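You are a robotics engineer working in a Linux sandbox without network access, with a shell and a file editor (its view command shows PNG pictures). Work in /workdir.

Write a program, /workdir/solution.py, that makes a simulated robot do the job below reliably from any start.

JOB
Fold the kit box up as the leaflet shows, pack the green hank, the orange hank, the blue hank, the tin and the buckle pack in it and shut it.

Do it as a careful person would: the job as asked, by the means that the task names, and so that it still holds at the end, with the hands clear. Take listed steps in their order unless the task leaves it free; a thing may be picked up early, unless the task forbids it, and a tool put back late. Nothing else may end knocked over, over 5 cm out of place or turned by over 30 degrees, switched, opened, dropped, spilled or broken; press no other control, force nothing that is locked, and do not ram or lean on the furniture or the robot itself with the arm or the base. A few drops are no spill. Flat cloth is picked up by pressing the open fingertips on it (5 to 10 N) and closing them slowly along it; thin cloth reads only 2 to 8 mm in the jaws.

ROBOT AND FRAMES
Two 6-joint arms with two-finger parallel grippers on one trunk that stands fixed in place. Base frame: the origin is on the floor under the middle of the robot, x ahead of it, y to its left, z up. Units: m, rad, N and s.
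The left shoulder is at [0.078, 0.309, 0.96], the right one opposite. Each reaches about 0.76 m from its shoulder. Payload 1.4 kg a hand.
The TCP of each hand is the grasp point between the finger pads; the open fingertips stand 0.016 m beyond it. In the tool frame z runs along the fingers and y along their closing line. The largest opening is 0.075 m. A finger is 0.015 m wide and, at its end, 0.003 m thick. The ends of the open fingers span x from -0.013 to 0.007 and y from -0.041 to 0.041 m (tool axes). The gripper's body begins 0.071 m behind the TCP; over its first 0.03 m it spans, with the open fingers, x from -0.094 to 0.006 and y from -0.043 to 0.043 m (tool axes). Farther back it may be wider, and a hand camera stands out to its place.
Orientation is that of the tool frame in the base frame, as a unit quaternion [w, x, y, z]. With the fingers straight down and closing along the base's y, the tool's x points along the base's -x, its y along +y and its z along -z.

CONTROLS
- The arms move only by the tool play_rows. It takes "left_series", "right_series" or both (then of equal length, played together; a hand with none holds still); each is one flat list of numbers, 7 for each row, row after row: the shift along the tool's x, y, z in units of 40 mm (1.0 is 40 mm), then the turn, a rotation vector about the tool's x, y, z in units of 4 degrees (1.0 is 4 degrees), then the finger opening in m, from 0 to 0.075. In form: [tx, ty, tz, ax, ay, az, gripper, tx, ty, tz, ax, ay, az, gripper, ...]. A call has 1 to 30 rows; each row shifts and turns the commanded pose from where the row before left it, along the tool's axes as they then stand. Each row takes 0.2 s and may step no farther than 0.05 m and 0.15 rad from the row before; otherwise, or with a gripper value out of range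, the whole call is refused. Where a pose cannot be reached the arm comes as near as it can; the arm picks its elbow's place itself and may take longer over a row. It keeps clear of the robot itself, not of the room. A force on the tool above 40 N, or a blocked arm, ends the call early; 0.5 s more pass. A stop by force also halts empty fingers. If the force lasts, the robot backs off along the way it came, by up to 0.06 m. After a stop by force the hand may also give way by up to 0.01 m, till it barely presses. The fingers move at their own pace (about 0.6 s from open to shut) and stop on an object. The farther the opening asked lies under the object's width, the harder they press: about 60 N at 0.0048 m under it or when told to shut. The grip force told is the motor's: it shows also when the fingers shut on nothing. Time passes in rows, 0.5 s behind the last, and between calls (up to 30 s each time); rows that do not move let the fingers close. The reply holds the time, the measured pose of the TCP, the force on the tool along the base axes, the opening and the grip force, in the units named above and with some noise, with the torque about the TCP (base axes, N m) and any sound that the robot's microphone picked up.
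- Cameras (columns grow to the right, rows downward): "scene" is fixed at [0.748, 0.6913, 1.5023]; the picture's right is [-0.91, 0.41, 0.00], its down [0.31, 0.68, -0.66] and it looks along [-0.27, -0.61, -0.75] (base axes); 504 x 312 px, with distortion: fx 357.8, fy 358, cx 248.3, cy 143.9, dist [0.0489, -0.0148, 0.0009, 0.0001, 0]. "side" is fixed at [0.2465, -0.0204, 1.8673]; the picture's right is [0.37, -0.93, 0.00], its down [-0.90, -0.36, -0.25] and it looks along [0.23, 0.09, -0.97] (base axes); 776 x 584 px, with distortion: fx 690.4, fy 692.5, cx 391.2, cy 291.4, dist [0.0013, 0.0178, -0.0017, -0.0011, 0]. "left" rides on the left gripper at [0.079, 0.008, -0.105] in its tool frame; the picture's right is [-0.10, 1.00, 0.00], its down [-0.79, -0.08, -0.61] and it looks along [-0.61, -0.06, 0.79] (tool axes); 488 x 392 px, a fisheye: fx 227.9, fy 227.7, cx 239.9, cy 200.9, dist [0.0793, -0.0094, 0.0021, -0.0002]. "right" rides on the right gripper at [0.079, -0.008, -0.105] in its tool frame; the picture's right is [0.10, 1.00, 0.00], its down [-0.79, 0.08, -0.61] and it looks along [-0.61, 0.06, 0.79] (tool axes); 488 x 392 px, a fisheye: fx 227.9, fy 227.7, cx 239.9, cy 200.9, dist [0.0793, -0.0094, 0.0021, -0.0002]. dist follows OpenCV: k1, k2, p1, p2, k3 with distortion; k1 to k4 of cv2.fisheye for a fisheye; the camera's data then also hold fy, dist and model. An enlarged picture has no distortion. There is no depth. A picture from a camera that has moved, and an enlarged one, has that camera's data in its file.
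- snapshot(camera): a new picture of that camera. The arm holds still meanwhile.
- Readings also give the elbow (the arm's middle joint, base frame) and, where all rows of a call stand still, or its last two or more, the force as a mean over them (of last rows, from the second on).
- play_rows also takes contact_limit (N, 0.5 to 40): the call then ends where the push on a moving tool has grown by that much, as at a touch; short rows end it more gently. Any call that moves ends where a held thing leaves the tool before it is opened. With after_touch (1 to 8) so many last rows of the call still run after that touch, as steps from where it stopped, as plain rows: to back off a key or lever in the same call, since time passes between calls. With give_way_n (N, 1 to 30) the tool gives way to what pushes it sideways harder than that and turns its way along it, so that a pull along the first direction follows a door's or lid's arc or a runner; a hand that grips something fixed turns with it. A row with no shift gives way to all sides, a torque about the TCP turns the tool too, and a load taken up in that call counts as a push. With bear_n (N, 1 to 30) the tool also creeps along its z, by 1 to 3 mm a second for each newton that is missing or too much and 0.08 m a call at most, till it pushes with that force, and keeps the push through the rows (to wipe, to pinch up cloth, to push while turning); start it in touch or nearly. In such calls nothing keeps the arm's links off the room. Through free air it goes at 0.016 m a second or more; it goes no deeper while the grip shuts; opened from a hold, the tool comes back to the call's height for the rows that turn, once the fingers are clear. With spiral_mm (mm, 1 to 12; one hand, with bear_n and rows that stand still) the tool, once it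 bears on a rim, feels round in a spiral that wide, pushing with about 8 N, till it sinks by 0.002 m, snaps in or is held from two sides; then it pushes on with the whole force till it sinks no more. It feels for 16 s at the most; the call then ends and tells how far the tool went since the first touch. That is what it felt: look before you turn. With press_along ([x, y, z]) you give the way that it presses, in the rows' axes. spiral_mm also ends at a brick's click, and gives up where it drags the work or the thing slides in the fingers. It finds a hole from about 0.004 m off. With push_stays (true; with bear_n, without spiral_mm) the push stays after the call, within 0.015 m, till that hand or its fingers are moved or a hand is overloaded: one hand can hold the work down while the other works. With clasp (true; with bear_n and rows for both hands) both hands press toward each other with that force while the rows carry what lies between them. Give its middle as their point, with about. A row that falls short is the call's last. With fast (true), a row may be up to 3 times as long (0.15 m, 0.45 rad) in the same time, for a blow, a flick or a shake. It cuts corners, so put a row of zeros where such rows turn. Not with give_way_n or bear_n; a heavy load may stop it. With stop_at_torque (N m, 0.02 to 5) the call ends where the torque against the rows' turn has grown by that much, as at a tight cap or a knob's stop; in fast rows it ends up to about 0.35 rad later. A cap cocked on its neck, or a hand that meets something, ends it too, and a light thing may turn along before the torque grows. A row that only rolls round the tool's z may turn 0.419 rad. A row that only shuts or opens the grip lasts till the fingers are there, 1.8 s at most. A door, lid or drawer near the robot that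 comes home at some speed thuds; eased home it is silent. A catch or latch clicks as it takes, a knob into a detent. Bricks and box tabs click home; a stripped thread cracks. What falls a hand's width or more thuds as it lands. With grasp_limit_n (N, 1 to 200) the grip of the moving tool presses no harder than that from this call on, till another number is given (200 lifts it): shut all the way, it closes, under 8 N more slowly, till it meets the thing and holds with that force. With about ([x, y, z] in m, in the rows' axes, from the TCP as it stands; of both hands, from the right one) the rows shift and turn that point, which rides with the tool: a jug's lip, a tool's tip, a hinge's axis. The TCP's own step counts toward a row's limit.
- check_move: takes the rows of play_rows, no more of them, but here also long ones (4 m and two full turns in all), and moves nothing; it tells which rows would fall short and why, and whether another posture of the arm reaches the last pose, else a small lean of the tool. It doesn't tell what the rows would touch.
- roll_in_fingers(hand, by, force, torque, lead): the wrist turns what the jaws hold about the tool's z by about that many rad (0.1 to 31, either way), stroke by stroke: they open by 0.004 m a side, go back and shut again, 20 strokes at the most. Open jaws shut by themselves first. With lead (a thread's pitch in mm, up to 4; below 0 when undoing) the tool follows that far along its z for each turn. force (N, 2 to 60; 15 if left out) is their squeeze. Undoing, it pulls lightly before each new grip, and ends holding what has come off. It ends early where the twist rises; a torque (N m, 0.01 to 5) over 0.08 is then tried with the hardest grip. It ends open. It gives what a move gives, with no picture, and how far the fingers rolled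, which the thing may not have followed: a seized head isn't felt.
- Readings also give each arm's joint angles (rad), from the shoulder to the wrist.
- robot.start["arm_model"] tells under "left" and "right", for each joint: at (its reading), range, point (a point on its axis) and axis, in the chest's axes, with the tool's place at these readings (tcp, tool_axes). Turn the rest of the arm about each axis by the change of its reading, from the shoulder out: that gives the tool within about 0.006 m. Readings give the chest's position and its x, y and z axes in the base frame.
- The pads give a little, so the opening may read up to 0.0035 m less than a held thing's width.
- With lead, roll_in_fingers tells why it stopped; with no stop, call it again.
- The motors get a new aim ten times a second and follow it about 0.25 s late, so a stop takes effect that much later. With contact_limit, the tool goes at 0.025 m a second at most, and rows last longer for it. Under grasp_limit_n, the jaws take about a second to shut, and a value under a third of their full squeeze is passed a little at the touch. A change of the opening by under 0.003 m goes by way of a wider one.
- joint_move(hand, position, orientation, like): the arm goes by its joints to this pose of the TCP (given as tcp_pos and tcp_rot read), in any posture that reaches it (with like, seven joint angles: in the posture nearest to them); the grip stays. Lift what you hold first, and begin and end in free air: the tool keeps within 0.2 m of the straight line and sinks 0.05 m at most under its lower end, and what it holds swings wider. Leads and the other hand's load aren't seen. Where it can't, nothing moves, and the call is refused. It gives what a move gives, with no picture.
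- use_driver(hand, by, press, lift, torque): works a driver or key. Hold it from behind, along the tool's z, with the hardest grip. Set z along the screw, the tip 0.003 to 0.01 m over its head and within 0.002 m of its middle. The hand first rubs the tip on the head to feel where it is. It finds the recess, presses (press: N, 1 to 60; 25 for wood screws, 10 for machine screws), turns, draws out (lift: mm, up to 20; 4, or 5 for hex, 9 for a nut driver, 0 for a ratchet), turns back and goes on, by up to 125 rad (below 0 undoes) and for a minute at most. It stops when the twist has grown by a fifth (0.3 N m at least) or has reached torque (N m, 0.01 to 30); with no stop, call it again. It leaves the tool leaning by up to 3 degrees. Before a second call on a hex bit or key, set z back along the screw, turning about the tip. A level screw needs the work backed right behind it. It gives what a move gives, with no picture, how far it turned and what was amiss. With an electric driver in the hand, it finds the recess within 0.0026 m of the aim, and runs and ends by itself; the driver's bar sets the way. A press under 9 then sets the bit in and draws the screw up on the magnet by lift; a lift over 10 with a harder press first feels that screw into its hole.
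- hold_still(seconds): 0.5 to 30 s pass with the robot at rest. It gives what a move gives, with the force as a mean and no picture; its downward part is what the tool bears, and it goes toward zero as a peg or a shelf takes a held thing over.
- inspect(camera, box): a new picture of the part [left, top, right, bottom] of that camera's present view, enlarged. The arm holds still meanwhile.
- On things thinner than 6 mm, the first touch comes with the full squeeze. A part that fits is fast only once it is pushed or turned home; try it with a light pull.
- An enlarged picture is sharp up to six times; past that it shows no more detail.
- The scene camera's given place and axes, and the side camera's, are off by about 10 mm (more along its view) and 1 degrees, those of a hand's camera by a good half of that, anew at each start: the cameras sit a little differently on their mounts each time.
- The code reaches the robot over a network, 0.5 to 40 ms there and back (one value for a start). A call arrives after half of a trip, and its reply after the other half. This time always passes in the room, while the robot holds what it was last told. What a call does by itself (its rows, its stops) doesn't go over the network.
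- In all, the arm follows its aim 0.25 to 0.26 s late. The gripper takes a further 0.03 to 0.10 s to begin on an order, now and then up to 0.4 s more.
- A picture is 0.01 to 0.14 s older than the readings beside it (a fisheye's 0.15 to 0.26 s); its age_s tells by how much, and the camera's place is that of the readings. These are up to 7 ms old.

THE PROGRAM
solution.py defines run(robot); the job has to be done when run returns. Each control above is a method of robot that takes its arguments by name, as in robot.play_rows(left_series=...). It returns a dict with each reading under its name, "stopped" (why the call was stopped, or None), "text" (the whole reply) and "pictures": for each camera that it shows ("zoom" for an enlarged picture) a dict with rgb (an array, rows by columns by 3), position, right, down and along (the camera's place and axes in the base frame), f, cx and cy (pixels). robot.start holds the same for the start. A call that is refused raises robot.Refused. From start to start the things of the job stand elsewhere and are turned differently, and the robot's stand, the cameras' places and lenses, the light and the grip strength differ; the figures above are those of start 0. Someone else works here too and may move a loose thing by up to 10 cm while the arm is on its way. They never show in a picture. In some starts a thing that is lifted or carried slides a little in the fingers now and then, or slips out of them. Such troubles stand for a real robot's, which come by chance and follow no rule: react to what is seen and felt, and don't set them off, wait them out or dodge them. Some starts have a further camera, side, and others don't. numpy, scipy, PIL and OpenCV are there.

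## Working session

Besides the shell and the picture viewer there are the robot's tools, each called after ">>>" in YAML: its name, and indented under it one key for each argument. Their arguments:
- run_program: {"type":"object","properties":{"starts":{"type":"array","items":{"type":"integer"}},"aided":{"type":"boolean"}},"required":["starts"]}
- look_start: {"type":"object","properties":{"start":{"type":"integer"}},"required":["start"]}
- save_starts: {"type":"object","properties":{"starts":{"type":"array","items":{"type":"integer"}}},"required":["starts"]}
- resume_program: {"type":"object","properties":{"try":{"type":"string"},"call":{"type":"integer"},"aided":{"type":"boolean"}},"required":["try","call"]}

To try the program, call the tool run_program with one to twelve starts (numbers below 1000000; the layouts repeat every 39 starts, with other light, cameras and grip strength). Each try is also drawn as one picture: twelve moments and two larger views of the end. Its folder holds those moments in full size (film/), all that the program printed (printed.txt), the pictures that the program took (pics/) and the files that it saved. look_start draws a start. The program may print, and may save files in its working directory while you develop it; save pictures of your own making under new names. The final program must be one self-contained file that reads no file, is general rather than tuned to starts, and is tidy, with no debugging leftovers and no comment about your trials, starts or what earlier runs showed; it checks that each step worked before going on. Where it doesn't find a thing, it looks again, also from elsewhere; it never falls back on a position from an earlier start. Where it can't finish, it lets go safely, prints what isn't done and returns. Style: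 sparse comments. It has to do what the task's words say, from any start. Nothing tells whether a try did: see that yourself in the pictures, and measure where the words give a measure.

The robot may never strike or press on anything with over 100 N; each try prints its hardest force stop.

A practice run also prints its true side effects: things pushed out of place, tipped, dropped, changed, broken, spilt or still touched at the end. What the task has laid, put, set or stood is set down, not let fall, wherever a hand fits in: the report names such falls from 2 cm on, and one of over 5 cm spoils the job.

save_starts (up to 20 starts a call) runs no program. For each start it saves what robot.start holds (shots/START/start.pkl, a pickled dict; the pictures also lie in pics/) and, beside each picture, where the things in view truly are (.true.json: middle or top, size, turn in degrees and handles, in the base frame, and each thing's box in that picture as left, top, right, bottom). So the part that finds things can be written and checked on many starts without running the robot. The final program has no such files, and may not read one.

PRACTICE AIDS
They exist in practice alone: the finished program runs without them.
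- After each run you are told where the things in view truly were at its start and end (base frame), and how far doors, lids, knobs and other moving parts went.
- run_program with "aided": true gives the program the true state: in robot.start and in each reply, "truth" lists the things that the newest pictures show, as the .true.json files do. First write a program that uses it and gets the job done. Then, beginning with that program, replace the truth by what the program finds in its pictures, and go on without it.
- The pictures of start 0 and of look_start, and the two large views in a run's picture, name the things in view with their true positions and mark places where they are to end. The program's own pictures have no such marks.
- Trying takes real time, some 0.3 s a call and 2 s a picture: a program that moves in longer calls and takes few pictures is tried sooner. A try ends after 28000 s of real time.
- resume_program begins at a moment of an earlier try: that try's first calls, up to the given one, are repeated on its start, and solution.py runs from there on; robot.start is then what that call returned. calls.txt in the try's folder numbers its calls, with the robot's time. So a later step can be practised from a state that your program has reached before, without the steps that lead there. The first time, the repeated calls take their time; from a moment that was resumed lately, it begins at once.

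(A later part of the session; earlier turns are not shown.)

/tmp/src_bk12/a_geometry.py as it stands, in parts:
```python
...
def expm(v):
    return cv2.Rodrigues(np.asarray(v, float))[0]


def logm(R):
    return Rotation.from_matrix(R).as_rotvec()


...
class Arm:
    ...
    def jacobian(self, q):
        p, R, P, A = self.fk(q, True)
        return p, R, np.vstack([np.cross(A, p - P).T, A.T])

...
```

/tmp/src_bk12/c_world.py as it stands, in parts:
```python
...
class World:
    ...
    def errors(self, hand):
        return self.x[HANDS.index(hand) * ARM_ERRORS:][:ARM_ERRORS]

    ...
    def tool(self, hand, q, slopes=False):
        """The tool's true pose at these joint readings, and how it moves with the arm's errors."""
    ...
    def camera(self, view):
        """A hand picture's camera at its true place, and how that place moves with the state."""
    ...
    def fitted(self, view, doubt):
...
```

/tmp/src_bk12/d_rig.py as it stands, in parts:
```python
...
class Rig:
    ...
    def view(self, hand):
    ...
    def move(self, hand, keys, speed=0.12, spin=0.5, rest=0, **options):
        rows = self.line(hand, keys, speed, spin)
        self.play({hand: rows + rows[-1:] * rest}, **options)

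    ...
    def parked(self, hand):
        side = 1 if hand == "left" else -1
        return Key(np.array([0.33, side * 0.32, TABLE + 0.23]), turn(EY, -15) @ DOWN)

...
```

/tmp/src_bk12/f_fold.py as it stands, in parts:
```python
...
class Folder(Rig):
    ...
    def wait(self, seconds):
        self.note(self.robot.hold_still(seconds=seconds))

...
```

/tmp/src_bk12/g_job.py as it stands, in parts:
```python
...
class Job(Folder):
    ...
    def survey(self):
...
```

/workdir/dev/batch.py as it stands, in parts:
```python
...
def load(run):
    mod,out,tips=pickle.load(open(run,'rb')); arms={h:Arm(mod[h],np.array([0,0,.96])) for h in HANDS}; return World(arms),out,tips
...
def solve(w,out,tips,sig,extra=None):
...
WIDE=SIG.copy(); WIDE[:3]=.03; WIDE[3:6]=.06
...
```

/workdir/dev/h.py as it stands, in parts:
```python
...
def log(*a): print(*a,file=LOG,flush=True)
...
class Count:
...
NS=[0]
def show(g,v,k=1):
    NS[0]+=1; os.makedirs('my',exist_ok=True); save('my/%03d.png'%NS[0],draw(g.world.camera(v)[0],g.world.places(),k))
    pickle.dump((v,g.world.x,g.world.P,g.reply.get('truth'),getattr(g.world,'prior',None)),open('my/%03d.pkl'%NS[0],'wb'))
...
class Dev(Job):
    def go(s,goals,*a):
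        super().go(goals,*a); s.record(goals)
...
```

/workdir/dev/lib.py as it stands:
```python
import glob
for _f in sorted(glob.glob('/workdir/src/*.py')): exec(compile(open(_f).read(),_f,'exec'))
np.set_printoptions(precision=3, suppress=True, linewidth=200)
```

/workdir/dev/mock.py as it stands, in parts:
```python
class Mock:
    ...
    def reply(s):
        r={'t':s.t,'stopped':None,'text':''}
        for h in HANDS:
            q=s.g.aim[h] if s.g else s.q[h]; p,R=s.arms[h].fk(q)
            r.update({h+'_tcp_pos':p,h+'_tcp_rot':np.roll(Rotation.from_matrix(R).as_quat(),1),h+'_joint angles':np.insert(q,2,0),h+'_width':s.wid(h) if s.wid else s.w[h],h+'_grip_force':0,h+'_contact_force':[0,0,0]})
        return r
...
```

```bash
cd /workdir && cat > /tmp/h5.py <<'E'
exec(open('/workdir/dev/batch.py').read().split("if __name__")[0])
np.set_printoptions(linewidth=250,precision=2,suppress=True)
for run,hand in (('108_start1089','right'),('108_start1050','right')):
    w,out,tips=load(f'/tmp/poses/{run}.pkl'); x,_,R=solve(w,out,tips,WIDE); e=w.errors(hand); arm=w.arms[hand]; last=None
    for o,(r,m) in zip(out,R):
        if o['hand']!=hand or (last is not None and abs(last-o['q']).max()<.15): continue
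        last=o['q']
        p0,R0,J=arm.jacobian(o['q']); Rt=o['A']@(expm(e[19:22])@o['axes']).T; pt=o['p']-Rt@(o['mount']+e[16:19])
        dq=np.linalg.solve(J,np.r_[pt-p0,logm(Rt@R0.T)])
        if run.endswith('1089') or o['n']>66 and o['n']<84: print(o['n'],'q',o['q'],'p',(p0*1e3).round(),'dp',((pt-p0)*1e3).round(),'rot',deg(logm(Rt@R0.T)).round(1),'dq',deg(dq).round(1),'chi %.0f m %.2f'%(m,o['m']))
E
python3 /tmp/h5.py | tr -s ' '
```

```text
1 q [ 0.33 0.28 1.49 1.25 1.52 -0.37] p [ 379. -200. 978.] dp [-1. 5. 5.] rot [ 2. -8.5 0.3] dq [ 1.3 -8.2 9.1 -9.6 1. 0.9] chi 4 m 1.00
15 q [0.47 0.9 1.16 1.09 1.33 0.53] p [416. -48. 832.] dp [-6. 11. 1.] rot [ 2.7 -8.1 1.1] dq [ 2. -9.4 15.4 -14.7 1.3 1. ] chi 3 m 0.96
24 q [0.76 0.76 1.61 1.11 1.37 1.31] p [248. -19. 808.] dp [-10. 19. -7.] rot [ 5.3 -7.3 1.2] dq [ 3.6 -6. 8.8 -12.3 0.3 2.8] chi 3 m 1.00
25 q [0.71 0.79 1.39 1.31 1.37 1.26] p [281. -14. 844.] dp [-10. 17. -8.] rot [ 4.8 -7.7 0.8] dq [ 3.2 -7.1 10.9 -13.3 0.4 2.7] chi 3 m 1.00
27 q [0.4 0.96 1.02 1.29 1.55 0.97] p [439. -96. 835.] dp [-6. 10. -2.] rot [ 2.4 -8.3 0.7] dq [ 1.8 -11.5 19.7 -16.9 0.9 1.2] chi 5 m 1.00
31 q [0.45 0.94 1.09 1.13 1.32 0.51] p [426. -53. 831.] dp [-6. 9. -0.] rot [ 2.5 -8.2 0.3] dq [ 1.8 -10.5 17.9 -16.2 1.3 1.6] chi 4 m 0.80
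35 q [0.44 1.06 0.83 1.39 1.56 0.49] p [439. -95. 837.] dp [-7. 10. -4.] rot [ 2.6 -8.1 0.8] dq [ 1.8 -14.2 25.5 -19.8 1. 1.1] chi 11 m 0.99
39 q [0.6 0.9 1.18 1.05 1.34 0.67] p [384. 2. 827.] dp [-20. 5. -9.] rot [ 2.2 -5.8 0.9] dq [ 2.5 -9.3 18.2 -15.3 1.5 1.6] chi 263 m 1.00
40 q [ 0.28 0.32 1.47 1.38 1.5 -0.37] p [ 356. -219. 977.] dp [-1. 5. -1.] rot [ 1.3 -8.9 0.6] dq [ 1.5 -8.6 9.8 -10.3 1.2 0.9] chi 2 m 0.98
41 q [0.53 1.16 0.68 1.47 1.55 0.58] p [423. -55. 826.] dp [12. 25. 15.] rot [ 6.2 -12.1 0.8] dq [ 2.1 -16.3 24.3 -21.6 0.6 1.4] chi 632 m 1.00
42 q [ 0.28 0.32 1.47 1.38 1.5 -0.37] p [ 356. -220. 978.] dp [-2. 4. -1.] rot [ 1.4 -8.9 0.7] dq [ 1.4 -8.6 10. -10.3 1.1 0.7] chi 1 m 0.99
43 q [0.42 0.88 1.24 1.06 1.32 1. ] p [424. -54. 827.] dp [-5. 9. 1.] rot [ 2.4 -8.4 0.8] dq [ 1.7 -9. 14.8 -14.7 1.2 1. ] chi 1 m 0.99
48 q [0.42 0.92 1.1 1.27 1.56 0.99] p [425. -94. 835.] dp [-5. 11. 0.] rot [ 2.6 -8.5 0.6] dq [ 1.9 -10.4 16.9 -15.3 0.9 1.4] chi 4 m 1.00
65 q [ 0.65 1.07 0.9 0.9 1.8 -0.33] p [507. -22. 812.] dp [-13. 16. 13.] rot [ 3.8 -6.9 -0.3] dq [ 2.7 -11.6 20.2 -15.9 2. 2.6] chi 11 m 1.00
67 q [0.61 0.98 1.08 0.81 1.78 0.3 ] p [491. -26. 806.] dp [-9. 15. 12.] rot [ 3.6 -7.4 -0.3] dq [ 2.4 -9.8 16.6 -14.5 2. 2.3] chi 4 m 1.00
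71 q [ 0.7 0.94 1.12 0.81 1.81 -1.05] p [502. -25. 826.] dp [-21. 9. 7.] rot [ 4.6 -6.7 0.6] dq [ 2.5 -11.4 21.2 -17.5 1.2 1.7] chi 100 m 0.98
73 q [0.61 0.46 2.03 0.64 1.29 1.68] p [290. -30. 818.] dp [-8. 15. 6.] rot [ 4.2 -8.3 0.1] dq [ 3.4 -6.9 9.1 -12.3 1.4 3.3] chi 5 m 0.99
75 q [0.57 0.55 1.84 0.74 1.28 0.73] p [303. -53. 823.] dp [-8. 15. 2.] rot [ 3.6 -8.3 0.5] dq [ 3.3 -7.2 9.6 -12.2 1.5 2.9] chi 4 m 0.99
77 q [ 0.74 0.35 2.05 0.7 1.31 -0.85] p [275. -88. 824.] dp [-8. 19. 6.] rot [ 4.9 -7.5 0.1] dq [ 4.2 -7.1 7.7 -10.6 1.6 4.2] chi 4 m 1.00
79 q [ 0.85 0.71 1.48 1.1 1.55 -0.76] p [317. -48. 834.] dp [-13. 23. -2.] rot [ 5.6 -7.2 0.4] dq [ 4.2 -6.6 9.7 -12.1 1.2 4. ] chi 8 m 1.00
81 q [ 0.61 1.09 0.83 1.02 1.14 -0.32] p [447. 37. 822.] dp [30. 40. 7.] rot [ 3.5 -7.6 -1.4] dq [ 2.2 4. -9.2 -4.4 2.1 3.5] chi 801 m 0.82
91 q [ 0.26 1.19 0.74 1.3 1.2 -1.33] p [ 522. -156. 785.] dp [ 5. 9. 11.] rot [ 2.4 -11.2 0.5] dq [ 1. -19.9 35.3 -27. 0.5 0.6] chi 154 m 0.94
92 q [ 0.28 0.71 1.47 0.76 1.28 -1.32] p [ 505. -165. 824.] dp [-5. 4. 13.] rot [ 1.1 -8.6 -0.4] dq [ 1.2 -9.2 14.3 -14. 1.6 1.4] chi 6 m 0.91
93 q [ 0.22 1.16 0.87 1.27 1.2 -1.37] p [ 509. -181. 773.] dp [14. 9. 10.] rot [ 1.9 -10.8 0. ] dq [ 0.9 -12.6 20.5 -19.3 0.3 1. ] chi 108 m 0.87
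94 q [ 0.23 0.66 1.57 0.73 1.27 -1.36] p [ 493. -188. 824.] dp [-4. 3. 13.] rot [ 0.8 -8.7 -0.3] dq [ 1. -8.9 13.3 -13.4 1.5 1.1] chi 7 m 0.87
95 q [0.18 1.14 0.87 1.31 1.55 1.72] p [ 516. -171. 786.] dp [-1. 2. 4.] rot [ 0.6 -9.3 0.1] dq [ 0.6 -14.9 26.9 -21.3 1. 0.7] chi 18 m 0.95
96 q [0.18 1.14 0.75 1.47 1.55 1.72] p [ 511. -172. 817.] dp [-12. 2. -2.] rot [ 0.9 -8.6 1.1] dq [ 0.8 -20.4 38.7 -26.8 0.7 -0.2] chi 57 m 0.99
99 q [0.1 1.22 0.85 1.26 1.21 1.64] p [ 523. -153. 779.] dp [-19. -1. -2.] rot [ 0.1 -8.3 0.6] dq [ 0.3 -18.4 36. -25.9 0.7 -0.2] chi 113 m 1.00
100 q [0.11 0.81 1.41 0.77 1.23 1.64] p [ 525. -153. 829.] dp [-5. 1. 10.] rot [ 0.2 -8.4 0.5] dq [ 0.3 -8.1 13.3 -13.5 0.6 -0.3] chi 2 m 1.00
102 q [0.19 0.99 1.12 0.93 1.62 1.79] p [ 562. -170. 791.] dp [-4. 4. 12.] rot [ 0.9 -8.4 0.7] dq [ 0.8 -10.7 18.9 -16.7 0.6 -0. ] chi 4 m 1.00
103 q [0.2 0.81 1.31 0.93 1.62 1.8 ] p [ 528. -172. 826.] dp [-6. 3. 12.] rot [ 0.9 -8.4 -0.2] dq [ 0.8 -10.2 16.5 -14.7 0.9 0.9] chi 4 m 0.99
105 q [ 0.64 0.49 2.12 0.67 1.58 -0.96] p [ 292. -172. 778.] dp [-4. 17. 0.] rot [ 4.5 -7.7 0.9] dq [ 3.6 -6.2 7.8 -10.5 0.7 2.8] chi 2 m 1.00
106 q [ 0.56 0.57 1.73 1.23 1.42 -1.06] p [ 300. -166. 847.] dp [-2. 13. -8.] rot [ 3.9 -8.3 1.5] dq [ 2.7 -6.8 8.6 -11.2 0.6 1.6] chi 3 m 0.98
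107 q [ 0.63 0.47 2.07 0.77 1.54 -0.98] p [ 292. -171. 794.] dp [-3. 16. -1.] rot [ 4.3 -7.8 1.1] dq [ 3.4 -6.3 7.8 -10.4 0.7 2.5] chi 2 m 0.98
108 q [ 0.56 0.56 1.74 1.22 1.42 -1.06] p [ 298. -166. 847.] dp [-5. 15. -8.] rot [ 3.9 -8.6 1.2] dq [ 3.2 -7.3 9.5 -11.8 0.4 2.4] chi 3 m 0.99
110 q [0.33 0.25 2.37 0.69 1.56 1.42] p [ 247. -188. 798.] dp [-2. 7. -2.] rot [ 2.3 -8.8 0.7] dq [ 2.3 -7.7 8.5 -9.9 0.4 1.7] chi 1 m 1.00
111 q [0.3 0.26 2.15 0.89 1.56 1.39] p [ 288. -183. 838.] dp [-4. 7. -0.] rot [ 2. -8.8 0.2] dq [ 1.9 -8.3 9. -9.8 0.4 1.8] chi 4 m 0.99
113 q [0.17 0.87 1.42 1.01 1.51 0.09] p [ 417. -224. 785.] dp [-5. 3. -5.] rot [ 0.4 -8.7 0.3] dq [ 1. -9. 15.3 -15. 1. 0.9] chi 5 m 0.98
114 q [0.29 0.84 1.24 1.27 1.81 0.21] p [ 423. -223. 845.] dp [-6. 8. -6.] rot [ 1.6 -8.2 0.2] dq [ 1.5 -9.5 15.5 -14. 0.5 1.5] chi 5 m 0.98
115 q [0.21 0.66 1.72 0.92 1.59 0.13] p [ 365. -232. 802.] dp [-5. 6. -5.] rot [ 0.8 -9. 0.3] dq [ 1.5 -8.2 12.4 -13.1 0.9 1.3] chi 5 m 1.00
116 q [0.31 0.64 1.6 1.12 1.81 0.24] p [ 369. -231. 845.] dp [-4. 8. -6.] rot [ 1.9 -8.6 0.7] dq [ 1.7 -7.8 11.3 -11.9 0.6 1.2] chi 1 m 0.99
118 q [0.03 0.79 1.46 1.03 1.56 0.62] p [ 424. -260. 804.] dp [-3. -1. -4.] rot [-0.6 -8.3 0.9] dq [ 0.4 -8.3 13.3 -13.4 1. -0.4] chi 4 m 1.00
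122 q [ 0.32 0.35 2.13 0.7 1.13 -1.3 ] p [ 320. -180. 809.] dp [-1. 7. 4.] rot [ 1.7 -8.8 0.2] dq [ 2.1 -7.9 9.1 -10.9 1.1 2.1] chi 3 m 0.96
123 q [ 0.55 0.29 1.8 1.09 1.35 -1.08] p [ 321. -139. 900.] dp [-2. 14. 4.] rot [ 3.6 -8. 1.3] dq [ 3. -7. 7.2 -9.2 1.1 1.8] chi 6 m 0.83
125 q [ 0.81 1.16 0.59 1.38 1.35 -0.81] p [392. 58. 839.] dp [-17. 14. 3.] rot [ 4.8 -7.1 0.9] dq [ 3.1 -23.7 44.9 -30.1 1.9 2.2] chi 82 m 1.00
126 q [ 0.28 0.31 1.47 1.38 1.5 -0.37] p [ 355. -218. 978.] dp [-3. 5. 1.] rot [ 1.3 -8.6 0. ] dq [ 1.5 -8.7 9.7 -9.8 1.1 1.5] chi 4 m 0.99
130 q [ 0.78 0.96 0.97 1.02 1.18 -0.79] p [393. 77. 838.] dp [-10. 19. 9.] rot [ 4.6 -7.3 -0.2] dq [ 2.9 -10.3 17.5 -16.7 2.4 3. ] chi 3 m 0.94
134 q [ 0.86 0.85 1.18 0.9 1.21 -0.71] p [352. 86. 837.] dp [-11. 23. 10.] rot [ 5. -6.9 -0.4] dq [ 3.5 -7.5 11.6 -13.7 2.7 3.6] chi 5 m 0.96
140 q [-0.05 0.55 1.66 0.9 1.11 -0.02] p [ 418. -245. 862.] dp [-4. -4. -1.] rot [-1.5 -8.5 0.6] dq [ -0.2 -7.7 10.9 -11.4 1.1 -0.9] chi 1 m 0.99
75 q [0.08 1.31 0.7 1.36 1.2 1.59] p [ 526. -162. 772.] dp [25. -0. 42.] rot [ -0.2 -14.8 0.1] dq [ 0.1 -19.2 25.9 -21.6 1.3 0.3] chi 73 m 0.99
76 q [ 0.28 0.32 1.46 1.39 1.5 -0.38] p [ 357. -219. 978.] dp [-2. 6. -3.] rot [ 1.3 -9.2 -0.3] dq [ 1.6 -9. 10.9 -11.3 1.3 2. ] chi 17 m 0.98
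77 q [ 0.22 1.3 0.59 1.4 1.2 -1.4 ] p [ 526. -174. 770.] dp [35. 17. 57.] rot [ 3.7 -18.3 -0.2] dq [ 1.1 -29.6 43.3 -32.9 0.3 1.5] chi 625 m 0.98
78 q [ 0.28 0.33 1.47 1.38 1.5 -0.38] p [ 358. -220. 975.] dp [-2. 6. -3.] rot [ 1.3 -9.3 -0.3] dq [ 1.7 -9.1 11.1 -11.5 1.3 2. ] chi 15 m 0.99
79 q [0.14 1.29 0.62 1.46 1.55 1.65] p [ 522. -186. 773.] dp [33. 6. 42.] rot [ 1.3 -17. 0.3] dq [ 0.6 -24.4 35.9 -28.5 1.1 0.6] chi 152 m 0.98
80 q [ 0.28 0.33 1.46 1.39 1.5 -0.37] p [ 357. -219. 977.] dp [-2. 6. -3.] rot [ 1.2 -9.2 -0.3] dq [ 1.7 -9.1 11. -11.3 1.3 2. ] chi 18 m 0.99
81 q [0.07 1.27 0.7 1.34 1.21 1.58] p [ 537. -167. 788.] dp [16. 2. 7.] rot [ 0.2 -11.6 1.4] dq [ 0.4 -12.7 21.9 -20.5 0.8 -1. ] chi 50 m 0.88
82 q [ 0.28 0.32 1.47 1.38 1.5 -0.37] p [ 356. -219. 976.] dp [-2. 6. -3.] rot [ 1.3 -9.3 -0.3] dq [ 1.7 -9. 10.9 -11.3 1.3 2.1] chi 15 m 0.99
83 q [ 0.23 1.32 0.59 1.41 1.2 -1.4 ] p [ 519. -175. 759.] dp [38. 18. 55.] rot [ 3.7 -18.6 -0.2] dq [ 1.2 -29.3 42.7 -32.9 0.3 1.5] chi 636 m 0.98
```

```bash
cd /workdir && sed -n '314,362p' runs/108_start1050/calls.txt | tr '\n' ';'; echo; awk '$1>415 && $1<470 && $2==1' runs/108_start1050/arrivals.txt | cut -c1-200; cat > /tmp/h6.py <<'E'
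exec(open('/workdir/dev/batch.py').read().split("if __name__")[0])
import collections
for f in sorted(glob.glob('/tmp/poses/*.pkl')):
    w,out,tips=load(f); x,_,R=solve(w,out,tips,WIDE); run=os.path.basename(f)[:-4]
    bad=[(o['n'],o['hand'][0],round(m),(r[:3]*1e3).round().astype(int).tolist(),o['q'][1:3].round(2).tolist()) for o,(r,m) in zip(out,R) if m>30]
    ext=[(o['hand'][0],round(m)) for o,(r,m) in zip(out,R) if o['q'][2]<.9]
    if '1050' not in run: print(run,bad,'EXT',ext[:14])
E
python3 /tmp/h6.py
```

```text
314 413.4 s snapshot;315 413.7 s snapshot;316 416.7 s play_rows;317 416.8 s check_move;318 416.8 s check_move;319 419.3 s play_rows;320 419.3 s snapshot;321 423.3 s play_rows;322 424.6 s play_rows;323 426.7 s play_rows;324 426.7 s snapshot;325 427.1 s check_move;326 427.2 s check_move;327 429.7 s play_rows;328 429.7 s snapshot;329 430.1 s check_move;330 432.4 s play_rows;331 432.4 s snapshot;332 432.4 s snapshot;333 432.5 s check_move;334 434.2 s play_rows;335 434.2 s snapshot;336 434.2 s snapshot;337 435.4 s check_move;338 435.4 s check_move;339 437.3 s play_rows;340 438.0 s joint_move;341 438.1 s snapshot;342 438.5 s check_move;343 441.0 s play_rows;344 441.0 s snapshot;345 441.0 s snapshot;346 441.1 s check_move;347 442.8 s play_rows;348 442.8 s snapshot;349 442.8 s snapshot;350 444.1 s check_move;351 444.1 s check_move;352 447.0 s play_rows;353 447.0 s snapshot;354 447.4 s check_move;355 449.7 s play_rows;356 449.7 s snapshot;357 449.7 s snapshot;358 449.8 s check_move;359 451.5 s play_rows;360 451.5 s snapshot;361 451.5 s snapshot;362 452.7 s check_move;
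419.3 1 -0.1097 -0.048 1.914 1.1664 1.5427 -0.0622 -0.005 -0.014 0.009 0.006 0.008 -0.008 -0.116 -0.0502 1.9379 1.1614 1.5481 -0.0711
429.7 1 0.0783 1.2686 0.7331 1.3245 1.2044 1.5883 0.005 0.014 -0.009 0.006 -0.008 0.008 0.0784 1.3053 0.6999 1.3621 1.2032 1.5895
432.4 1 -0.1023 0.1916 1.6316 1.4717 1.5574 -0.0544 -0.005 -0.014 0.009 0.006 0.008 -0.008 -0.1072 0.1964 1.6573 1.4572 1.5629 -0.0598
434.2 1 0.2771 0.3142 1.4652 1.3854 1.5032 -0.3706 0.005 0.014 -0.009 -0.006 -0.008 -0.008 0.2803 0.3227 1.4587 1.3895 1.4981 -0.377
438.0 1 0.2279 1.2597 0.6311 1.3794 1.2017 -1.391 -0.005 0.014 -0.009 -0.006 -0.008 -0.008 0.2239 1.3002 0.5888 1.4024 1.1994 -1.4012
441.0 1 -0.1017 0.1908 1.6323 1.4715 1.5571 -0.054 -0.005 -0.014 0.009 0.006 0.008 0.008 -0.0969 0.1697 1.6841 1.4328 1.561 -0.0437
442.8 1 0.2776 0.3138 1.4656 1.3852 1.5032 -0.3703 0.005 0.014 -0.009 -0.006 -0.008 -0.008 0.2769 0.3256 1.4667 1.3787 1.4981 -0.3767
447.0 1 0.1427 1.2473 0.6712 1.4158 1.5506 1.6543 -0.005 0.014 -0.009 0.006 0.008 0.008 0.1443 1.2919 0.6203 1.4597 1.5543 1.6547
449.7 1 -0.1014 0.1905 1.6324 1.4716 1.557 -0.0539 -0.005 -0.014 0.009 0.006 0.008 -0.008 -0.1011 0.1687 1.6624 1.4575 1.5623 -0.0558
451.5 1 0.278 0.3137 1.4656 1.3853 1.5032 -0.3702 0.005 0.014 -0.009 -0.006 -0.008 -0.008 0.2805 0.327 1.457 1.3906 1.5002 -0.3706
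455.6 1 0.0697 1.2511 0.7664 1.3102 1.2044 1.5819 -0.005 0.014 -0.009 -0.006 -0.008 0.008 0.0686 1.2698 0.7006 1.3432 1.2067 1.5843
458.4 1 -0.1011 0.1902 1.6325 1.4715 1.5569 -0.0538 -0.005 -0.014 0.009 0.006 0.008 -0.008 -0.0982 0.1844 1.6707 1.448 1.5589 -0.0532
460.1 1 0.2782 0.3136 1.4657 1.3852 1.5032 -0.3702 0.005 0.014 -0.009 -0.006 -0.008 -0.008 0.2821 0.3179 1.4747 1.376 1.4999 -0.3707
464.2 1 0.2287 1.2573 0.6353 1.3772 1.2016 -1.3906 -0.005 0.014 -0.009 -0.006 -0.008 -0.008 0.2266 1.325 0.5876 1.4083 1.2042 -1.3994
467.1 1 -0.1009 0.1899 1.6325 1.4716 1.5569 -0.0538 -0.005 -0.014 0.009 0.006 0.008 0.008 -0.1017 0.1774 1.6724 1.4389 1.5624 -0.0564
468.9 1 0.2784 0.3134 1.4656 1.3853 1.5032 -0.3702 0.005 0.014 -0.009 -0.006 -0.008 -0.008 0.2791 0.3206 1.4699 1.3763 1.5 -0.3737
104_start166 [(53, 'l', 280, [-14, 4, -9], [1.07, 0.88]), (54, 'l', 54, [1, -11, -4], [0.85, 1.11])] EXT [('r', 1), ('r', 2), ('r', 4), ('r', 3), ('l', 280), ('r', 2), ('l', 9), ('l', 8)]
104_start167 [(17, 'l', 59, [-5, 1, -5], [1.16, 0.77])] EXT [('l', 2), ('l', 8), ('l', 59), ('l', 2), ('r', 0), ('r', 1), ('r', 2)]
104_start168 [] EXT [('r', 2), ('l', 1), ('r', 5), ('r', 5), ('l', 3), ('l', 3), ('r', 1), ('l', 1), ('l', 3), ('l', 3)]
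104_start170 [] EXT [('r', 5), ('r', 2), ('r', 11), ('l', 2), ('l', 1), ('r', 2), ('r', 2), ('l', 2)]
104_start199 [(40, 'r', 55, [5, 8, -5], [0.85, 1.21]), (41, 'r', 58, [5, 8, -6], [0.85, 1.21])] EXT [('r', 5), ('l', 3), ('r', 0), ('r', 5), ('r', 2), ('r', 2), ('r', 1), ('l', 6), ('l', 6), ('r', 4), ('r', 1), ('r', 4), ('l', 2), ('r', 2)]
104_start200 [] EXT [('l', 3), ('r', 3), ('r', 1), ('r', 3), ('r', 3), ('r', 9), ('r', 4), ('r', 2), ('l', 4), ('r', 2), ('l', 3), ('r', 4)]
104_start204 [(21, 'r', 37, [-17, 26, -5], [0.51, 2.05])] EXT [('r', 2), ('r', 5), ('r', 1), ('r', 1)]
104_start232 [] EXT [('l', 0), ('l', 1), ('r', 4), ('r', 3), ('r', 6), ('r', 2), ('l', 2)]
105_start243 [] EXT [('l', 1), ('r', 4), ('r', 5), ('l', 3), ('l', 1), ('l', 1), ('r', 1), ('r', 1), ('l', 2), ('l', 2)]
105_start249 [] EXT [('r', 2), ('r', 3), ('r', 3), ('r', 2), ('r', 4), ('r', 5), ('r', 8), ('l', 5), ('l', 2), ('l', 3)]
105_start250 [] EXT [('r', 1), ('r', 3), ('r', 1), ('r', 1), ('l', 1), ('r', 4), ('r', 3), ('r', 7), ('l', 2)]
105_start252 [] EXT [('r', 1), ('r', 1), ('r', 1), ('r', 4), ('r', 1), ('r', 3), ('r', 3), ('l', 3), ('r', 2), ('l', 3), ('l', 1)]
105_start253 [(19, 'r', 45, [-3, -2, -3], [1.14, 0.86]), (21, 'r', 54, [-4, -1, -4], [1.02, 1.0]), (27, 'r', 33, [5, -1, 5], [0.61, 1.83]), (43, 'r', 1048, [-19, -4, -20], [1.07, 0.72])] EXT [('r', 45), ('r', 8), ('r', 1048), ('l', 1), ('l', 1), ('r', 4), ('l', 2), ('l', 2), ('l', 1), ('l', 5), ('l', 5), ('l', 1), ('l', 6)]
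105_start254 [] EXT [('r', 1), ('r', 4), ('r', 2), ('l', 1), ('l', 4), ('l', 3), ('r', 1), ('l', 2)]
105_start255 [(116, 'r', 39, [3, 3, 15], [0.58, 1.68])] EXT [('r', 1), ('r', 2), ('r', 4), ('r', 6), ('r', 2), ('r', 2), ('l', 2), ('l', 2), ('l', 8), ('r', 2), ('l', 3), ('r', 1), ('l', 2)]
105_start256 [] EXT [('r', 2), ('r', 2), ('r', 1), ('r', 4), ('l', 17), ('l', 18), ('l', 19), ('l', 3)]
108_start1045 [] EXT [('r', 1), ('r', 1), ('r', 2), ('l', 3), ('l', 1), ('l', 1), ('r', 5), ('r', 6), ('r', 4), ('r', 5), ('r', 2)]
108_start1084 [] EXT [('r', 2), ('l', 2), ('l', 4)]
108_start1089 [(39, 'r', 263, [-10, -7, -8], [0.9, 1.18]), (41, 'r', 632, [7, 5, 12], [1.16, 0.68]), (71, 'r', 100, [-10, -9, -7], [0.94, 1.12]), (81, 'r', 801, [32, 25, 0], [1.09, 0.83]), (83, 'r', 36, [-3, 2, 6], [1.09, 0.81]), (91, 'r', 154, [-1, -1, 7], [1.19, 0.74]), (93, 'r', 108, [8, 1, 8], [1.16, 0.87]), (96, 'r', 57, [-13, -4, -1], [1.14, 0.75]), (97, 'r', 81, [-13, -5, 3], [1.25, 0.65]), (98, 'r', 161, [-19, -5, -1], [1.22, 0.66]), (99, 'r', 113, [-16, -6, -1], [1.22, 0.85]), (125, 'r', 82, [-10, -8, -1], [1.16, 0.59])] EXT [('l', 0), ('l', 1), ('l', 2), ('l', 2), ('l', 2), ('l', 2), ('r', 11), ('r', 632), ('l', 2), ('r', 11), ('r', 10), ('r', 801), ('r', 36), ('r', 154)]
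```

```bash
cd /workdir && cat > solution.py <<'E'
exec(open('/workdir/dev/h.py').read())
def run(robot):
    g=Dev(Count(robot,0)); g.survey(); h='right'; w=g.world
    def shot(tag):
        v=g.view(h); x,P=w.x.copy(),w.P.copy(); k=22
        best=None
        for s,a in ((.006,1.5),(.025,4)):
            w.x=x.copy(); w.P=np.zeros_like(P); w.P[BOX+3:,BOX+3:]=np.eye(len(P)-BOX-3)*1e-6; i=np.arange(k+16,k+22); w.P[i,i]=np.square([s]*3+[rad(a)]*3)
            r=w.fitted(v,0)
            if best is None or r[0]>best[0]: best=r
        w.x=best[1]; c=w.camera(v)[0]; w.x,w.P=x,P; c0=w.camera(v)[0]; show(g,v)
        log(tag,NS[0],'t %.1f'%g.reply['t'],'m %.2f'%best[0],'dcam',((c['position']-c0['position'])*1e3).round(),'pitch %.1f'%deg(np.arcsin(c['along'][2])-np.arcsin(c0['along'][2])),'q-aim',deg(g.q[h]-g.aim[h]).round(1),'raw-q',deg(np.array(g.reply['right_joint angles'])[JOINTS]-g.q[h]).round(1),'F',g.reply['right_contact_force'])
    for q in ([0.45,1.24,0.66,1.38,1.2,-1.39],[0.5,1.12,0.72,1.47,1.55,0.58],[0.45,.9,1.2,1.06,1.32,1.0]):
        q=np.array(q); p,R=w.tool(h,q); p[2]=max(p[2],.79)
        g.go({h:g.parked(h),'left':g.parked('left')}); g.go({h:Key(p,R,OPEN)}); log('aim',g.aim[h].round(2)); shot('arrive')
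        for i in range(5): g.wait(.5); shot('wait')
        g.move(h,[Key(p+EZ*.01,R,OPEN)],rest=2); shot('up'); g.wait(.5); shot('wait')
E
```

```text
(no output)
```

>>> run_program:
  starts: [1050,253]
  aided: true

```text
start 1050: the program crashed; ended at 32 s after 34 calls; force stops 0; side effects: none; picture: runs/109_start1050/film.png
truly, at the start (base frame, m): kit box middle [0.485, 0.112, 0.741], turned 144.0 degrees; green hank middle [0.313, -0.373, 0.75], turned 164.0 degrees; kit box inside top [0.484, 0.111, 0.743], turned 144.0 degrees; orange hank middle [0.327, -0.281, 0.75], turned -55.0 degrees; blue hank middle [0.352, 0.331, 0.75], turned -174.0 degrees; tin middle [0.512, -0.319, 0.749], turned 2.0 degrees; buckle pack middle [0.499, 0.42, 0.749], turned -85.0 degrees; kit box right side middle [0.381, 0.188, 0.741], turned to 0.0 degrees (shut 90.0, open 0.0); kit box lid flap middle [0.302, -0.138, 0.741], turned to 0.0 degrees (shut 90.0, open 0.0); kit box right back ear middle [0.318, 0.101, 0.741], turned to 0.0 degrees (shut 90.0, open 0.0); kit box lid middle [0.36, -0.058, 0.741], turned to 0.0 degrees (shut 90.0, open 0.0); kit box left lid wing middle [0.453, -0.13, 0.741], turned to 0.0 degrees (shut 90.0, open 0.0); kit box right front ear middle [0.445, 0.275, 0.741], turned to -0.0 degrees (shut 90.0, open 0.0); kit box back wall middle [0.421, 0.025, 0.741], turned to -0.0 degrees (shut 90.0, open 0.0); kit box right lid wing middle [0.263, 0.008, 0.741], turned to 0.0 degrees (shut 90.0, open 0.0); kit box left back ear middle [0.524, -0.05, 0.741], turned to 0.0 degrees (shut 90.0, open 0.0)
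truly, at the end (base frame, m): kit box middle [0.485, 0.112, 0.741], turned 144.0 degrees; green hank middle [0.313, -0.373, 0.75], turned 164.0 degrees; kit box inside top [0.484, 0.111, 0.743], turned 144.0 degrees; orange hank middle [0.327, -0.281, 0.75], turned -55.0 degrees; blue hank middle [0.352, 0.331, 0.75], turned -174.0 degrees; tin middle [0.512, -0.319, 0.749], turned 2.0 degrees; buckle pack middle [0.499, 0.42, 0.749], turned -85.0 degrees; kit box lid flap middle [0.302, -0.138, 0.741], turned to 0.0 degrees (shut 90.0, open 0.0); kit box right front ear middle [0.445, 0.275, 0.741], turned to -0.0 degrees (shut 90.0, open 0.0); kit box right side middle [0.381, 0.188, 0.741], turned to 0.0 degrees (shut 90.0, open 0.0); kit box right back ear middle [0.318, 0.101, 0.741], turned to 0.0 degrees (shut 90.0, open 0.0); kit box left lid wing middle [0.453, -0.13, 0.741], turned to 0.0 degrees (shut 90.0, open 0.0); kit box lid middle [0.36, -0.058, 0.741], turned to 0.0 degrees (shut 90.0, open 0.0); cord end fuser plug middle [0.33, 0.603, 0.83], turned 180.0 degrees; kit box front wall middle [0.549, 0.199, 0.741], turned to -0.0 degrees (shut 90.0, open 0.0); kit box wall top middle [0.566, 0.224, 0.741], turned to -0.0 degrees (shut 90.0, open 0.0)
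truly, parts that move: kit box right side turns from 90 (shut) to 0 (open) degrees: 0 at the start, 0 to 0 on the way, 0 at the end; kit box lid flap turns from 90 (shut) to 0 (open) degrees: 0 at the start, 0 to 0 on the way, 0 at the end; kit box right back ear turns from 90 (shut) to 0 (open) degrees: 0 at the start, 0 to 0 on the way, 0 at the end; kit box lid turns from 90 (shut) to 0 (open) degrees: 0 at the start, 0 to 0 on the way, 0 at the end; kit box left lid wing turns from 90 (shut) to 0 (open) degrees: 0 at the start, 0 to 0 on the way, 0 at the end; kit box right front ear turns from 90 (shut) to 0 (open) degrees: -0 at the start, -0 to -0 on the way, -0 at the end; kit box back wall turns from 90 (shut) to 0 (open) degrees: -0 at the start, -0 to -0 on the way, -0 at the end; kit box right lid wing turns from 90 (shut) to 0 (open) degrees: 0 at the start, 0 to 0 on the way, 0 at the end
Traceback (most recent call last):
  File "solution.py", line 15, in run
    g.go({h:g.parked(h),'left':g.parked('left')}); g.go({h:Key(p,R,OPEN)}); log('aim',g.aim[h].round(2)); shot('arrive')
    ~~~~^^^^^^^^^^^^^^^^^^^^^^^^^^^^^^^^^^^^^^^^^
  File "<string>", line 57, in go
  File "/workdir/src/d_rig.py", line 317, in go
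    if self.travel(goals, speed):
       ~~~~~~~~~~~^^^^^^^^^^^^^^
  File "/workdir/src/d_rig.py", line 303, in travel
    self.play(paths, fast=speed > 1, **({} if self.laden else {"grasp_limit_n": 200}))
    ~~~~~~~~~^^^^^^^^^^^^^^^^^^^^^^^^^^^^^^^^^^^^^^^^^^^^^^^^^^^^^^^^^^^^^^^^^^^^^^^^^
  File "/workdir/src/d_rig.py", line 144, in play
    self.send({h: np.array(Q) for h, Q in sent.items()}, widths, **options)
    ~~~~~~~~~^^^^^^^^^^^^^^^^^^^^^^^^^^^^^^^^^^^^^^^^^^^^^^^^^^^^^^^^^^^^^^
  File "/workdir/src/d_rig.py", line 108, in send
    self.halt(HANDS, Stopped(self.reply["stopped"]))
    ~~~~~~~~~^^^^^^^^^^^^^^^^^^^^^^^^^^^^^^^^^^^^^^^
  File "/workdir/src/d_rig.py", line 119, in halt
    raise why
<run_path>.Stopped: stopped in row 11 (right hand): the arm was blocked; the commanded pose is now the measured one

start 253: the program ran to its end; ended at 58 s after 71 calls; force stops 0; side effects: none; picture: runs/109_start253/film.png
truly, at the start (base frame, m): kit box middle [0.396, -0.032, 0.741], turned -20.0 degrees; green hank middle [0.255, -0.312, 0.75], turned -61.0 degrees; kit box inside top [0.397, -0.03, 0.743], turned -20.0 degrees; orange hank middle [0.386, -0.33, 0.75], turned -59.0 degrees; blue hank middle [0.388, 0.376, 0.75], turned 176.0 degrees; tin middle [0.502, -0.368, 0.749], turned 22.0 degrees; buckle pack middle [0.301, 0.311, 0.749], turned -38.0 degrees; kit box left back ear middle [0.313, 0.113, 0.741], turned to 0.0 degrees (shut 90.0, open 0.0); kit box inner wall middle [0.339, -0.189, 0.741], turned to -0.0 degrees (shut 90.0, open 0.0); kit box wall top middle [0.349, -0.162, 0.741], turned to -0.0 degrees (shut 90.0, open 0.0); kit box left side middle [0.276, 0.012, 0.741], turned to 0.0 degrees (shut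 90.0, open 0.0); kit box front wall middle [0.359, -0.133, 0.741], turned to -0.0 degrees (shut 90.0, open 0.0); kit box back wall middle [0.433, 0.07, 0.741], turned to -0.0 degrees (shut 90.0, open 0.0); kit box left lid wing middle [0.36, 0.21, 0.741], turned to 0.0 degrees (shut 90.0, open 0.0); kit box right front ear middle [0.48, -0.177, 0.741], turned to -0.0 degrees (shut 90.0, open 0.0); kit box left front ear middle [0.239, -0.089, 0.741], turned to -0.0 degrees (shut 90.0, open 0.0)
truly, at the end (base frame, m): kit box middle [0.408, -0.028, 0.742], turned -18.0 degrees; green hank middle [0.255, -0.312, 0.75], turned -61.0 degrees; kit box inside top [0.409, -0.026, 0.743], turned -18.0 degrees; orange hank middle [0.386, -0.33, 0.75], turned -59.0 degrees; blue hank middle [0.388, 0.376, 0.75], turned 176.0 degrees; tin middle [0.502, -0.368, 0.749], turned 22.0 degrees; buckle pack middle [0.301, 0.311, 0.749], turned -38.0 degrees; kit box front wall middle [0.375, -0.131, 0.742], turned to 0.0 degrees (shut 90.0, open 0.0); kit box right side middle [0.53, -0.067, 0.742], turned to -0.0 degrees (shut 90.0, open 0.0); kit box wall top middle [0.365, -0.159, 0.742], turned to 0.0 degrees (shut 90.0, open 0.0); kit box back wall middle [0.441, 0.075, 0.742], turned to -0.0 degrees (shut 90.0, open 0.0); kit box right front ear middle [0.497, -0.169, 0.742], turned to 0.1 degrees (shut 90.0, open 0.0); kit box left side middle [0.286, 0.012, 0.742], turned to 0.0 degrees (shut 90.0, open 0.0); kit box inner wall middle [0.356, -0.187, 0.742], turned to 0.0 degrees (shut 90.0, open 0.0); kit box right back ear middle [0.563, 0.035, 0.742], turned to 0.1 degrees (shut 90.0, open 0.0); kit box left front ear middle [0.253, -0.091, 0.742], turned to 0.0 degrees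 (shut 90.0, open 0.0)
truly, parts that move: kit box left back ear turns from 90 (shut) to 0 (open) degrees: 0 at the start, 0 to 0 on the way, 0 at the end; kit box inner wall turns from 90 (shut) to 0 (open) degrees: -0 at the start, -0 to -0 on the way, 0 at the end; kit box wall top turns from 90 (shut) to 0 (open) degrees: -0 at the start, -0 to -0 on the way, 0 at the end; kit box left side turns from 90 (shut) to 0 (open) degrees: 0 at the start, 0 to 0 on the way, 0 at the end; kit box front wall turns from 90 (shut) to 0 (open) degrees: -0 at the start, -0 to -0 on the way, 0 at the end; kit box back wall turns from 90 (shut) to 0 (open) degrees: -0 at the start, -0 to -0 on the way, -0 at the end; kit box left lid wing turns from 90 (shut) to 0 (open) degrees: 0 at the start, 0 to 0 on the way, 0 at the end; kit box right front ear turns from 90 (shut) to 0 (open) degrees: -0 at the start, -0 to 0.1 on the way, 0.1 at the end
```

```bash
cd /workdir; for s in 1050 253; do grep -v "^spot\|look\|^table" runs/109_start$s/log.txt | tr -s ' ' | cut -c1-220; done; grep -c joint_move runs/109_start*/calls.txt
```

```text
aim [ 0.45 1.24 0.65 1.4 1.2 -1.39]
arrive 2 t 18.9 m 0.97 dcam [13. 13. 35.] pitch 0.1 q-aim [ 0.1 0.8 -0.4 0.6 0. -0.2] raw-q [-0. 0.1 -0.1 0.2 -0.1 -0.1] F [8.3, 2.7, 0.1]
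wait 3 t 20.3 m 0.93 dcam [-14. -3. 3.] pitch -0.9 q-aim [ 0.1 1.3 -1.7 1. 0. -0.2] raw-q [-0. -0.2 0.3 -0.1 -0.1 -0. ] F [7.1, 2.5, 0.1]
wait 4 t 21.7 m 0.93 dcam [-19. -6. -2.] pitch -1.0 q-aim [ 0.1 1.2 -1. 0.9 -0. -0.2] raw-q [-0. -0.1 0.1 -0. -0. -0. ] F [6.1, 2.3, -0.2]
wait 5 t 23.1 m 0.93 dcam [-20. -6. -1.] pitch -1.0 q-aim [ 0.1 1.2 -1. 0.9 -0. -0.2] raw-q [-0. -0.1 0.1 -0. -0. -0. ] F [7.0, 2.9, 1.3]
wait 6 t 24.4 m 0.94 dcam [-19. -6. -1.] pitch -1.0 q-aim [ 0.1 1.1 -0.9 0.8 -0. -0.2] raw-q [-0. -0. 0.1 0. -0. -0.1] F [5.6, 2.6, 0.8]
wait 7 t 25.9 m 0.94 dcam [-20. -6. -2.] pitch -1.0 q-aim [ 0.1 1.1 -0.8 0.8 -0. -0.2] raw-q [-0. 0. -0. 0.1 -0. -0.1] F [6.1, 2.6, 0.6]
up 8 t 27.4 m 0.93 dcam [-22. -7. -2.] pitch -1.0 q-aim [ 0.2 0.8 0.1 0.2 0. -0.3] raw-q [-0.1 -0.1 0.3 -0.2 -0.1 0. ] F [1.0, 0.8, -2.7]
wait 9 t 28.7 m 0.93 dcam [-22. -7. -2.] pitch -1.0 q-aim [ 0.2 0.6 0.5 -0.1 -0. -0.3] raw-q [-0. 0.1 -0.1 0.1 -0. 0. ] F [1.2, 1.7, -1.6]
WHY ['stops so far: 1', 'stopped in row 11 (right hand): the arm was blocked; the commanded pose is now the measured one']
aim [ 0.45 1.24 0.65 1.39 1.2 -1.39]
arrive 2 t 18.8 m 0.85 dcam [-29. -13. -11.] pitch -0.9 q-aim [ -0.1 -1.3 1.4 -10. 0.1 0.3] raw-q [ 0. -0. -0.1 0.1 -0.1 -0.1] F [-18.3, -7.4, -2.9]
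wait 3 t 20.2 m 0.98 dcam [-24. -17. -1.] pitch -0.2 q-aim [-0.1 -0.5 0.7 -9.8 -0. 0.1] raw-q [ 0.1 -0.2 0.4 -0.2 0.1 0.1] F [-15.5, -5.9, -3.4]
wait 4 t 21.6 m 0.99 dcam [-24. -17. -1.] pitch -0.2 q-aim [-0.1 -0.4 0.6 -9.8 -0. 0.2] raw-q [ 0. -0.1 0.3 -0.2 0.1 0.1] F [-14.8, -5.6, -2.4]
wait 5 t 22.9 m 0.99 dcam [-24. -17. -2.] pitch -0.2 q-aim [-0.1 -0.4 0.5 -9.7 -0. 0.2] raw-q [ 0. -0.2 0.4 -0.3 0.1 0. ] F [-15.1, -7.0, -2.7]
wait 6 t 24.2 m 0.99 dcam [-23. -15. -1.] pitch -0.3 q-aim [ -0.1 -0.6 1. -10.1 0. 0.2] raw-q [-0. 0.1 -0.1 0.1 0. -0. ] F [-14.1, -5.4, -2.6]
wait 7 t 25.6 m 0.99 dcam [-24. -16. -1.] pitch -0.2 q-aim [ -0. -0.6 0.9 -10.1 0. 0.3] raw-q [ 0. 0.1 -0.1 0.1 0. -0. ] F [-15.0, -6.0, -1.3]
up 8 t 27.3 m 1.00 dcam [-27. -19. -3.] pitch -0.3 q-aim [ 0. -0.9 -1. -13.1 -0.2 -0.2] raw-q [-0. 0.1 -0.2 0.1 0. -0. ] F [-3.8, -0.3, -4.1]
wait 9 t 28.6 m 1.00 dcam [-27. -19. -3.] pitch -0.3 q-aim [ 0. -0.6 -1.4 -12.8 -0.1 -0.2] raw-q [-0. -0.1 0.1 -0.1 -0. -0. ] F [-8.2, -2.1, -3.1]
aim [0.5 1.12 0.72 1.47 1.55 0.58]
arrive 10 t 34.8 m 1.00 dcam [-15. -11. -4.] pitch -1.0 q-aim [ 0.1 0.2 0.6 -10.7 -0.5 0.1] raw-q [ 0. -0. 0.1 -0.1 0. 0. ] F [-15.1, -7.3, -4.0]
wait 11 t 36.1 m 0.99 dcam [-14. -10. -2.] pitch -0.2 q-aim [ 0.1 0.2 0.2 -10.7 -0.6 0.1] raw-q [ 0. 0. 0. -0. 0. 0.] F [-12.9, -7.7, -4.6]
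wait 12 t 37.4 m 1.00 dcam [-14. -10. -2.] pitch -0.2 q-aim [ 0.1 0.2 0.1 -10.7 -0.6 0.2] raw-q [ 0. -0. 0.1 -0.1 0. 0. ] F [-12.7, -7.0, -4.5]
wait 13 t 38.7 m 0.99 dcam [-14. -10. -2.] pitch -0.2 q-aim [ 0.2 0.1 0.4 -10.9 -0.5 0.2] raw-q [ 0. 0.1 -0.1 0.1 -0. -0. ] F [-12.4, -7.7, -4.0]
wait 14 t 40.0 m 0.99 dcam [-14. -10. -2.] pitch -0.2 q-aim [ 0.2 0.1 0.3 -10.9 -0.5 0.2] raw-q [ 0. 0.1 -0.1 0.1 -0. 0. ] F [-12.7, -7.0, -5.0]
wait 15 t 41.4 m 0.99 dcam [-14. -10. -3.] pitch -0.2 q-aim [ 0.2 0.2 0.2 -10.8 -0.5 0.2] raw-q [ 0. 0. -0. -0. -0. -0.] F [-12.7, -7.4, -3.9]
up 16 t 42.8 m 0.99 dcam [-13. -10. -2.] pitch -0.4 q-aim [ 0.2 -0.2 -0.3 -13.3 -0.5 0.1] raw-q [ 0. -0. 0.1 -0.1 -0. 0.1] F [-10.6, -5.8, -4.3]
wait 17 t 44.1 m 0.99 dcam [-13. -9. -2.] pitch -0.5 q-aim [ 0.2 -0.2 -0.3 -13.3 -0.5 0.1] raw-q [ 0. -0. 0.2 -0.2 -0. 0.1] F [-10.6, -5.8, -5.2]
aim [0.45 0.9 1.2 1.06 1.32 1. ]
arrive 18 t 48.7 m 1.00 dcam [-8. -5. 0.] pitch -0.7 q-aim [ 0.6 -0.6 0.4 -0.2 0.1 0.6] raw-q [ 0.1 0.1 -0. 0.1 -0. 0. ] F [-5.5, -2.7, 0.4]
wait 19 t 50.0 m 1.00 dcam [-8. -5. 0.] pitch -0.7 q-aim [ 0.6 -0.5 0.4 -0.2 0.1 0.6] raw-q [ 0.1 0.1 -0. 0. -0. 0. ] F [-4.8, -2.5, 0.1]
wait 20 t 51.4 m 1.00 dcam [-8. -5. 0.] pitch -0.7 q-aim [ 0.6 -0.5 0.4 -0.2 0.1 0.6] raw-q [ 0.1 0.1 0. 0. -0. -0. ] F [-4.3, -2.3, -0.3]
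wait 21 t 52.7 m 1.00 dcam [-7. -5. 0.] pitch -0.7 q-aim [ 0.6 -0.5 0.4 -0.2 0.1 0.6] raw-q [ 0.1 0.1 -0.1 0. -0. -0. ] F [-4.7, -2.1, -0.6]
wait 22 t 54.1 m 1.00 dcam [-8. -5. 0.] pitch -0.7 q-aim [ 0.6 -0.5 0.3 -0.2 0.1 0.6] raw-q [ 0.1 0. -0.1 0. -0. -0. ] F [-5.5, -1.9, 0.8]
wait 23 t 55.5 m 1.00 dcam [-8. -5. 0.] pitch -0.7 q-aim [ 0.6 -0.5 0.3 -0.2 0.1 0.6] raw-q [ 0.1 0. -0.1 0. -0. -0. ] F [-5.2, -2.4, 0.8]
up 24 t 57.0 m 1.00 dcam [-8. -5. -2.] pitch -1.0 q-aim [ 0.6 -0.1 0.4 -0. 0.2 0.5] raw-q [ 0. -0. 0. -0. -0.1 0.1] F [3.4, 2.4, -1.9]
wait 25 t 58.3 m 1.00 dcam [-8. -5. -1.] pitch -0.9 q-aim [ 0.6 -0.1 0.4 -0.1 0.2 0.5] raw-q [ 0. -0. 0. -0. -0.1 0.1] F [0.9, 0.2, -1.8]
runs/109_start1050/calls.txt:1
runs/109_start253/calls.txt:2
```

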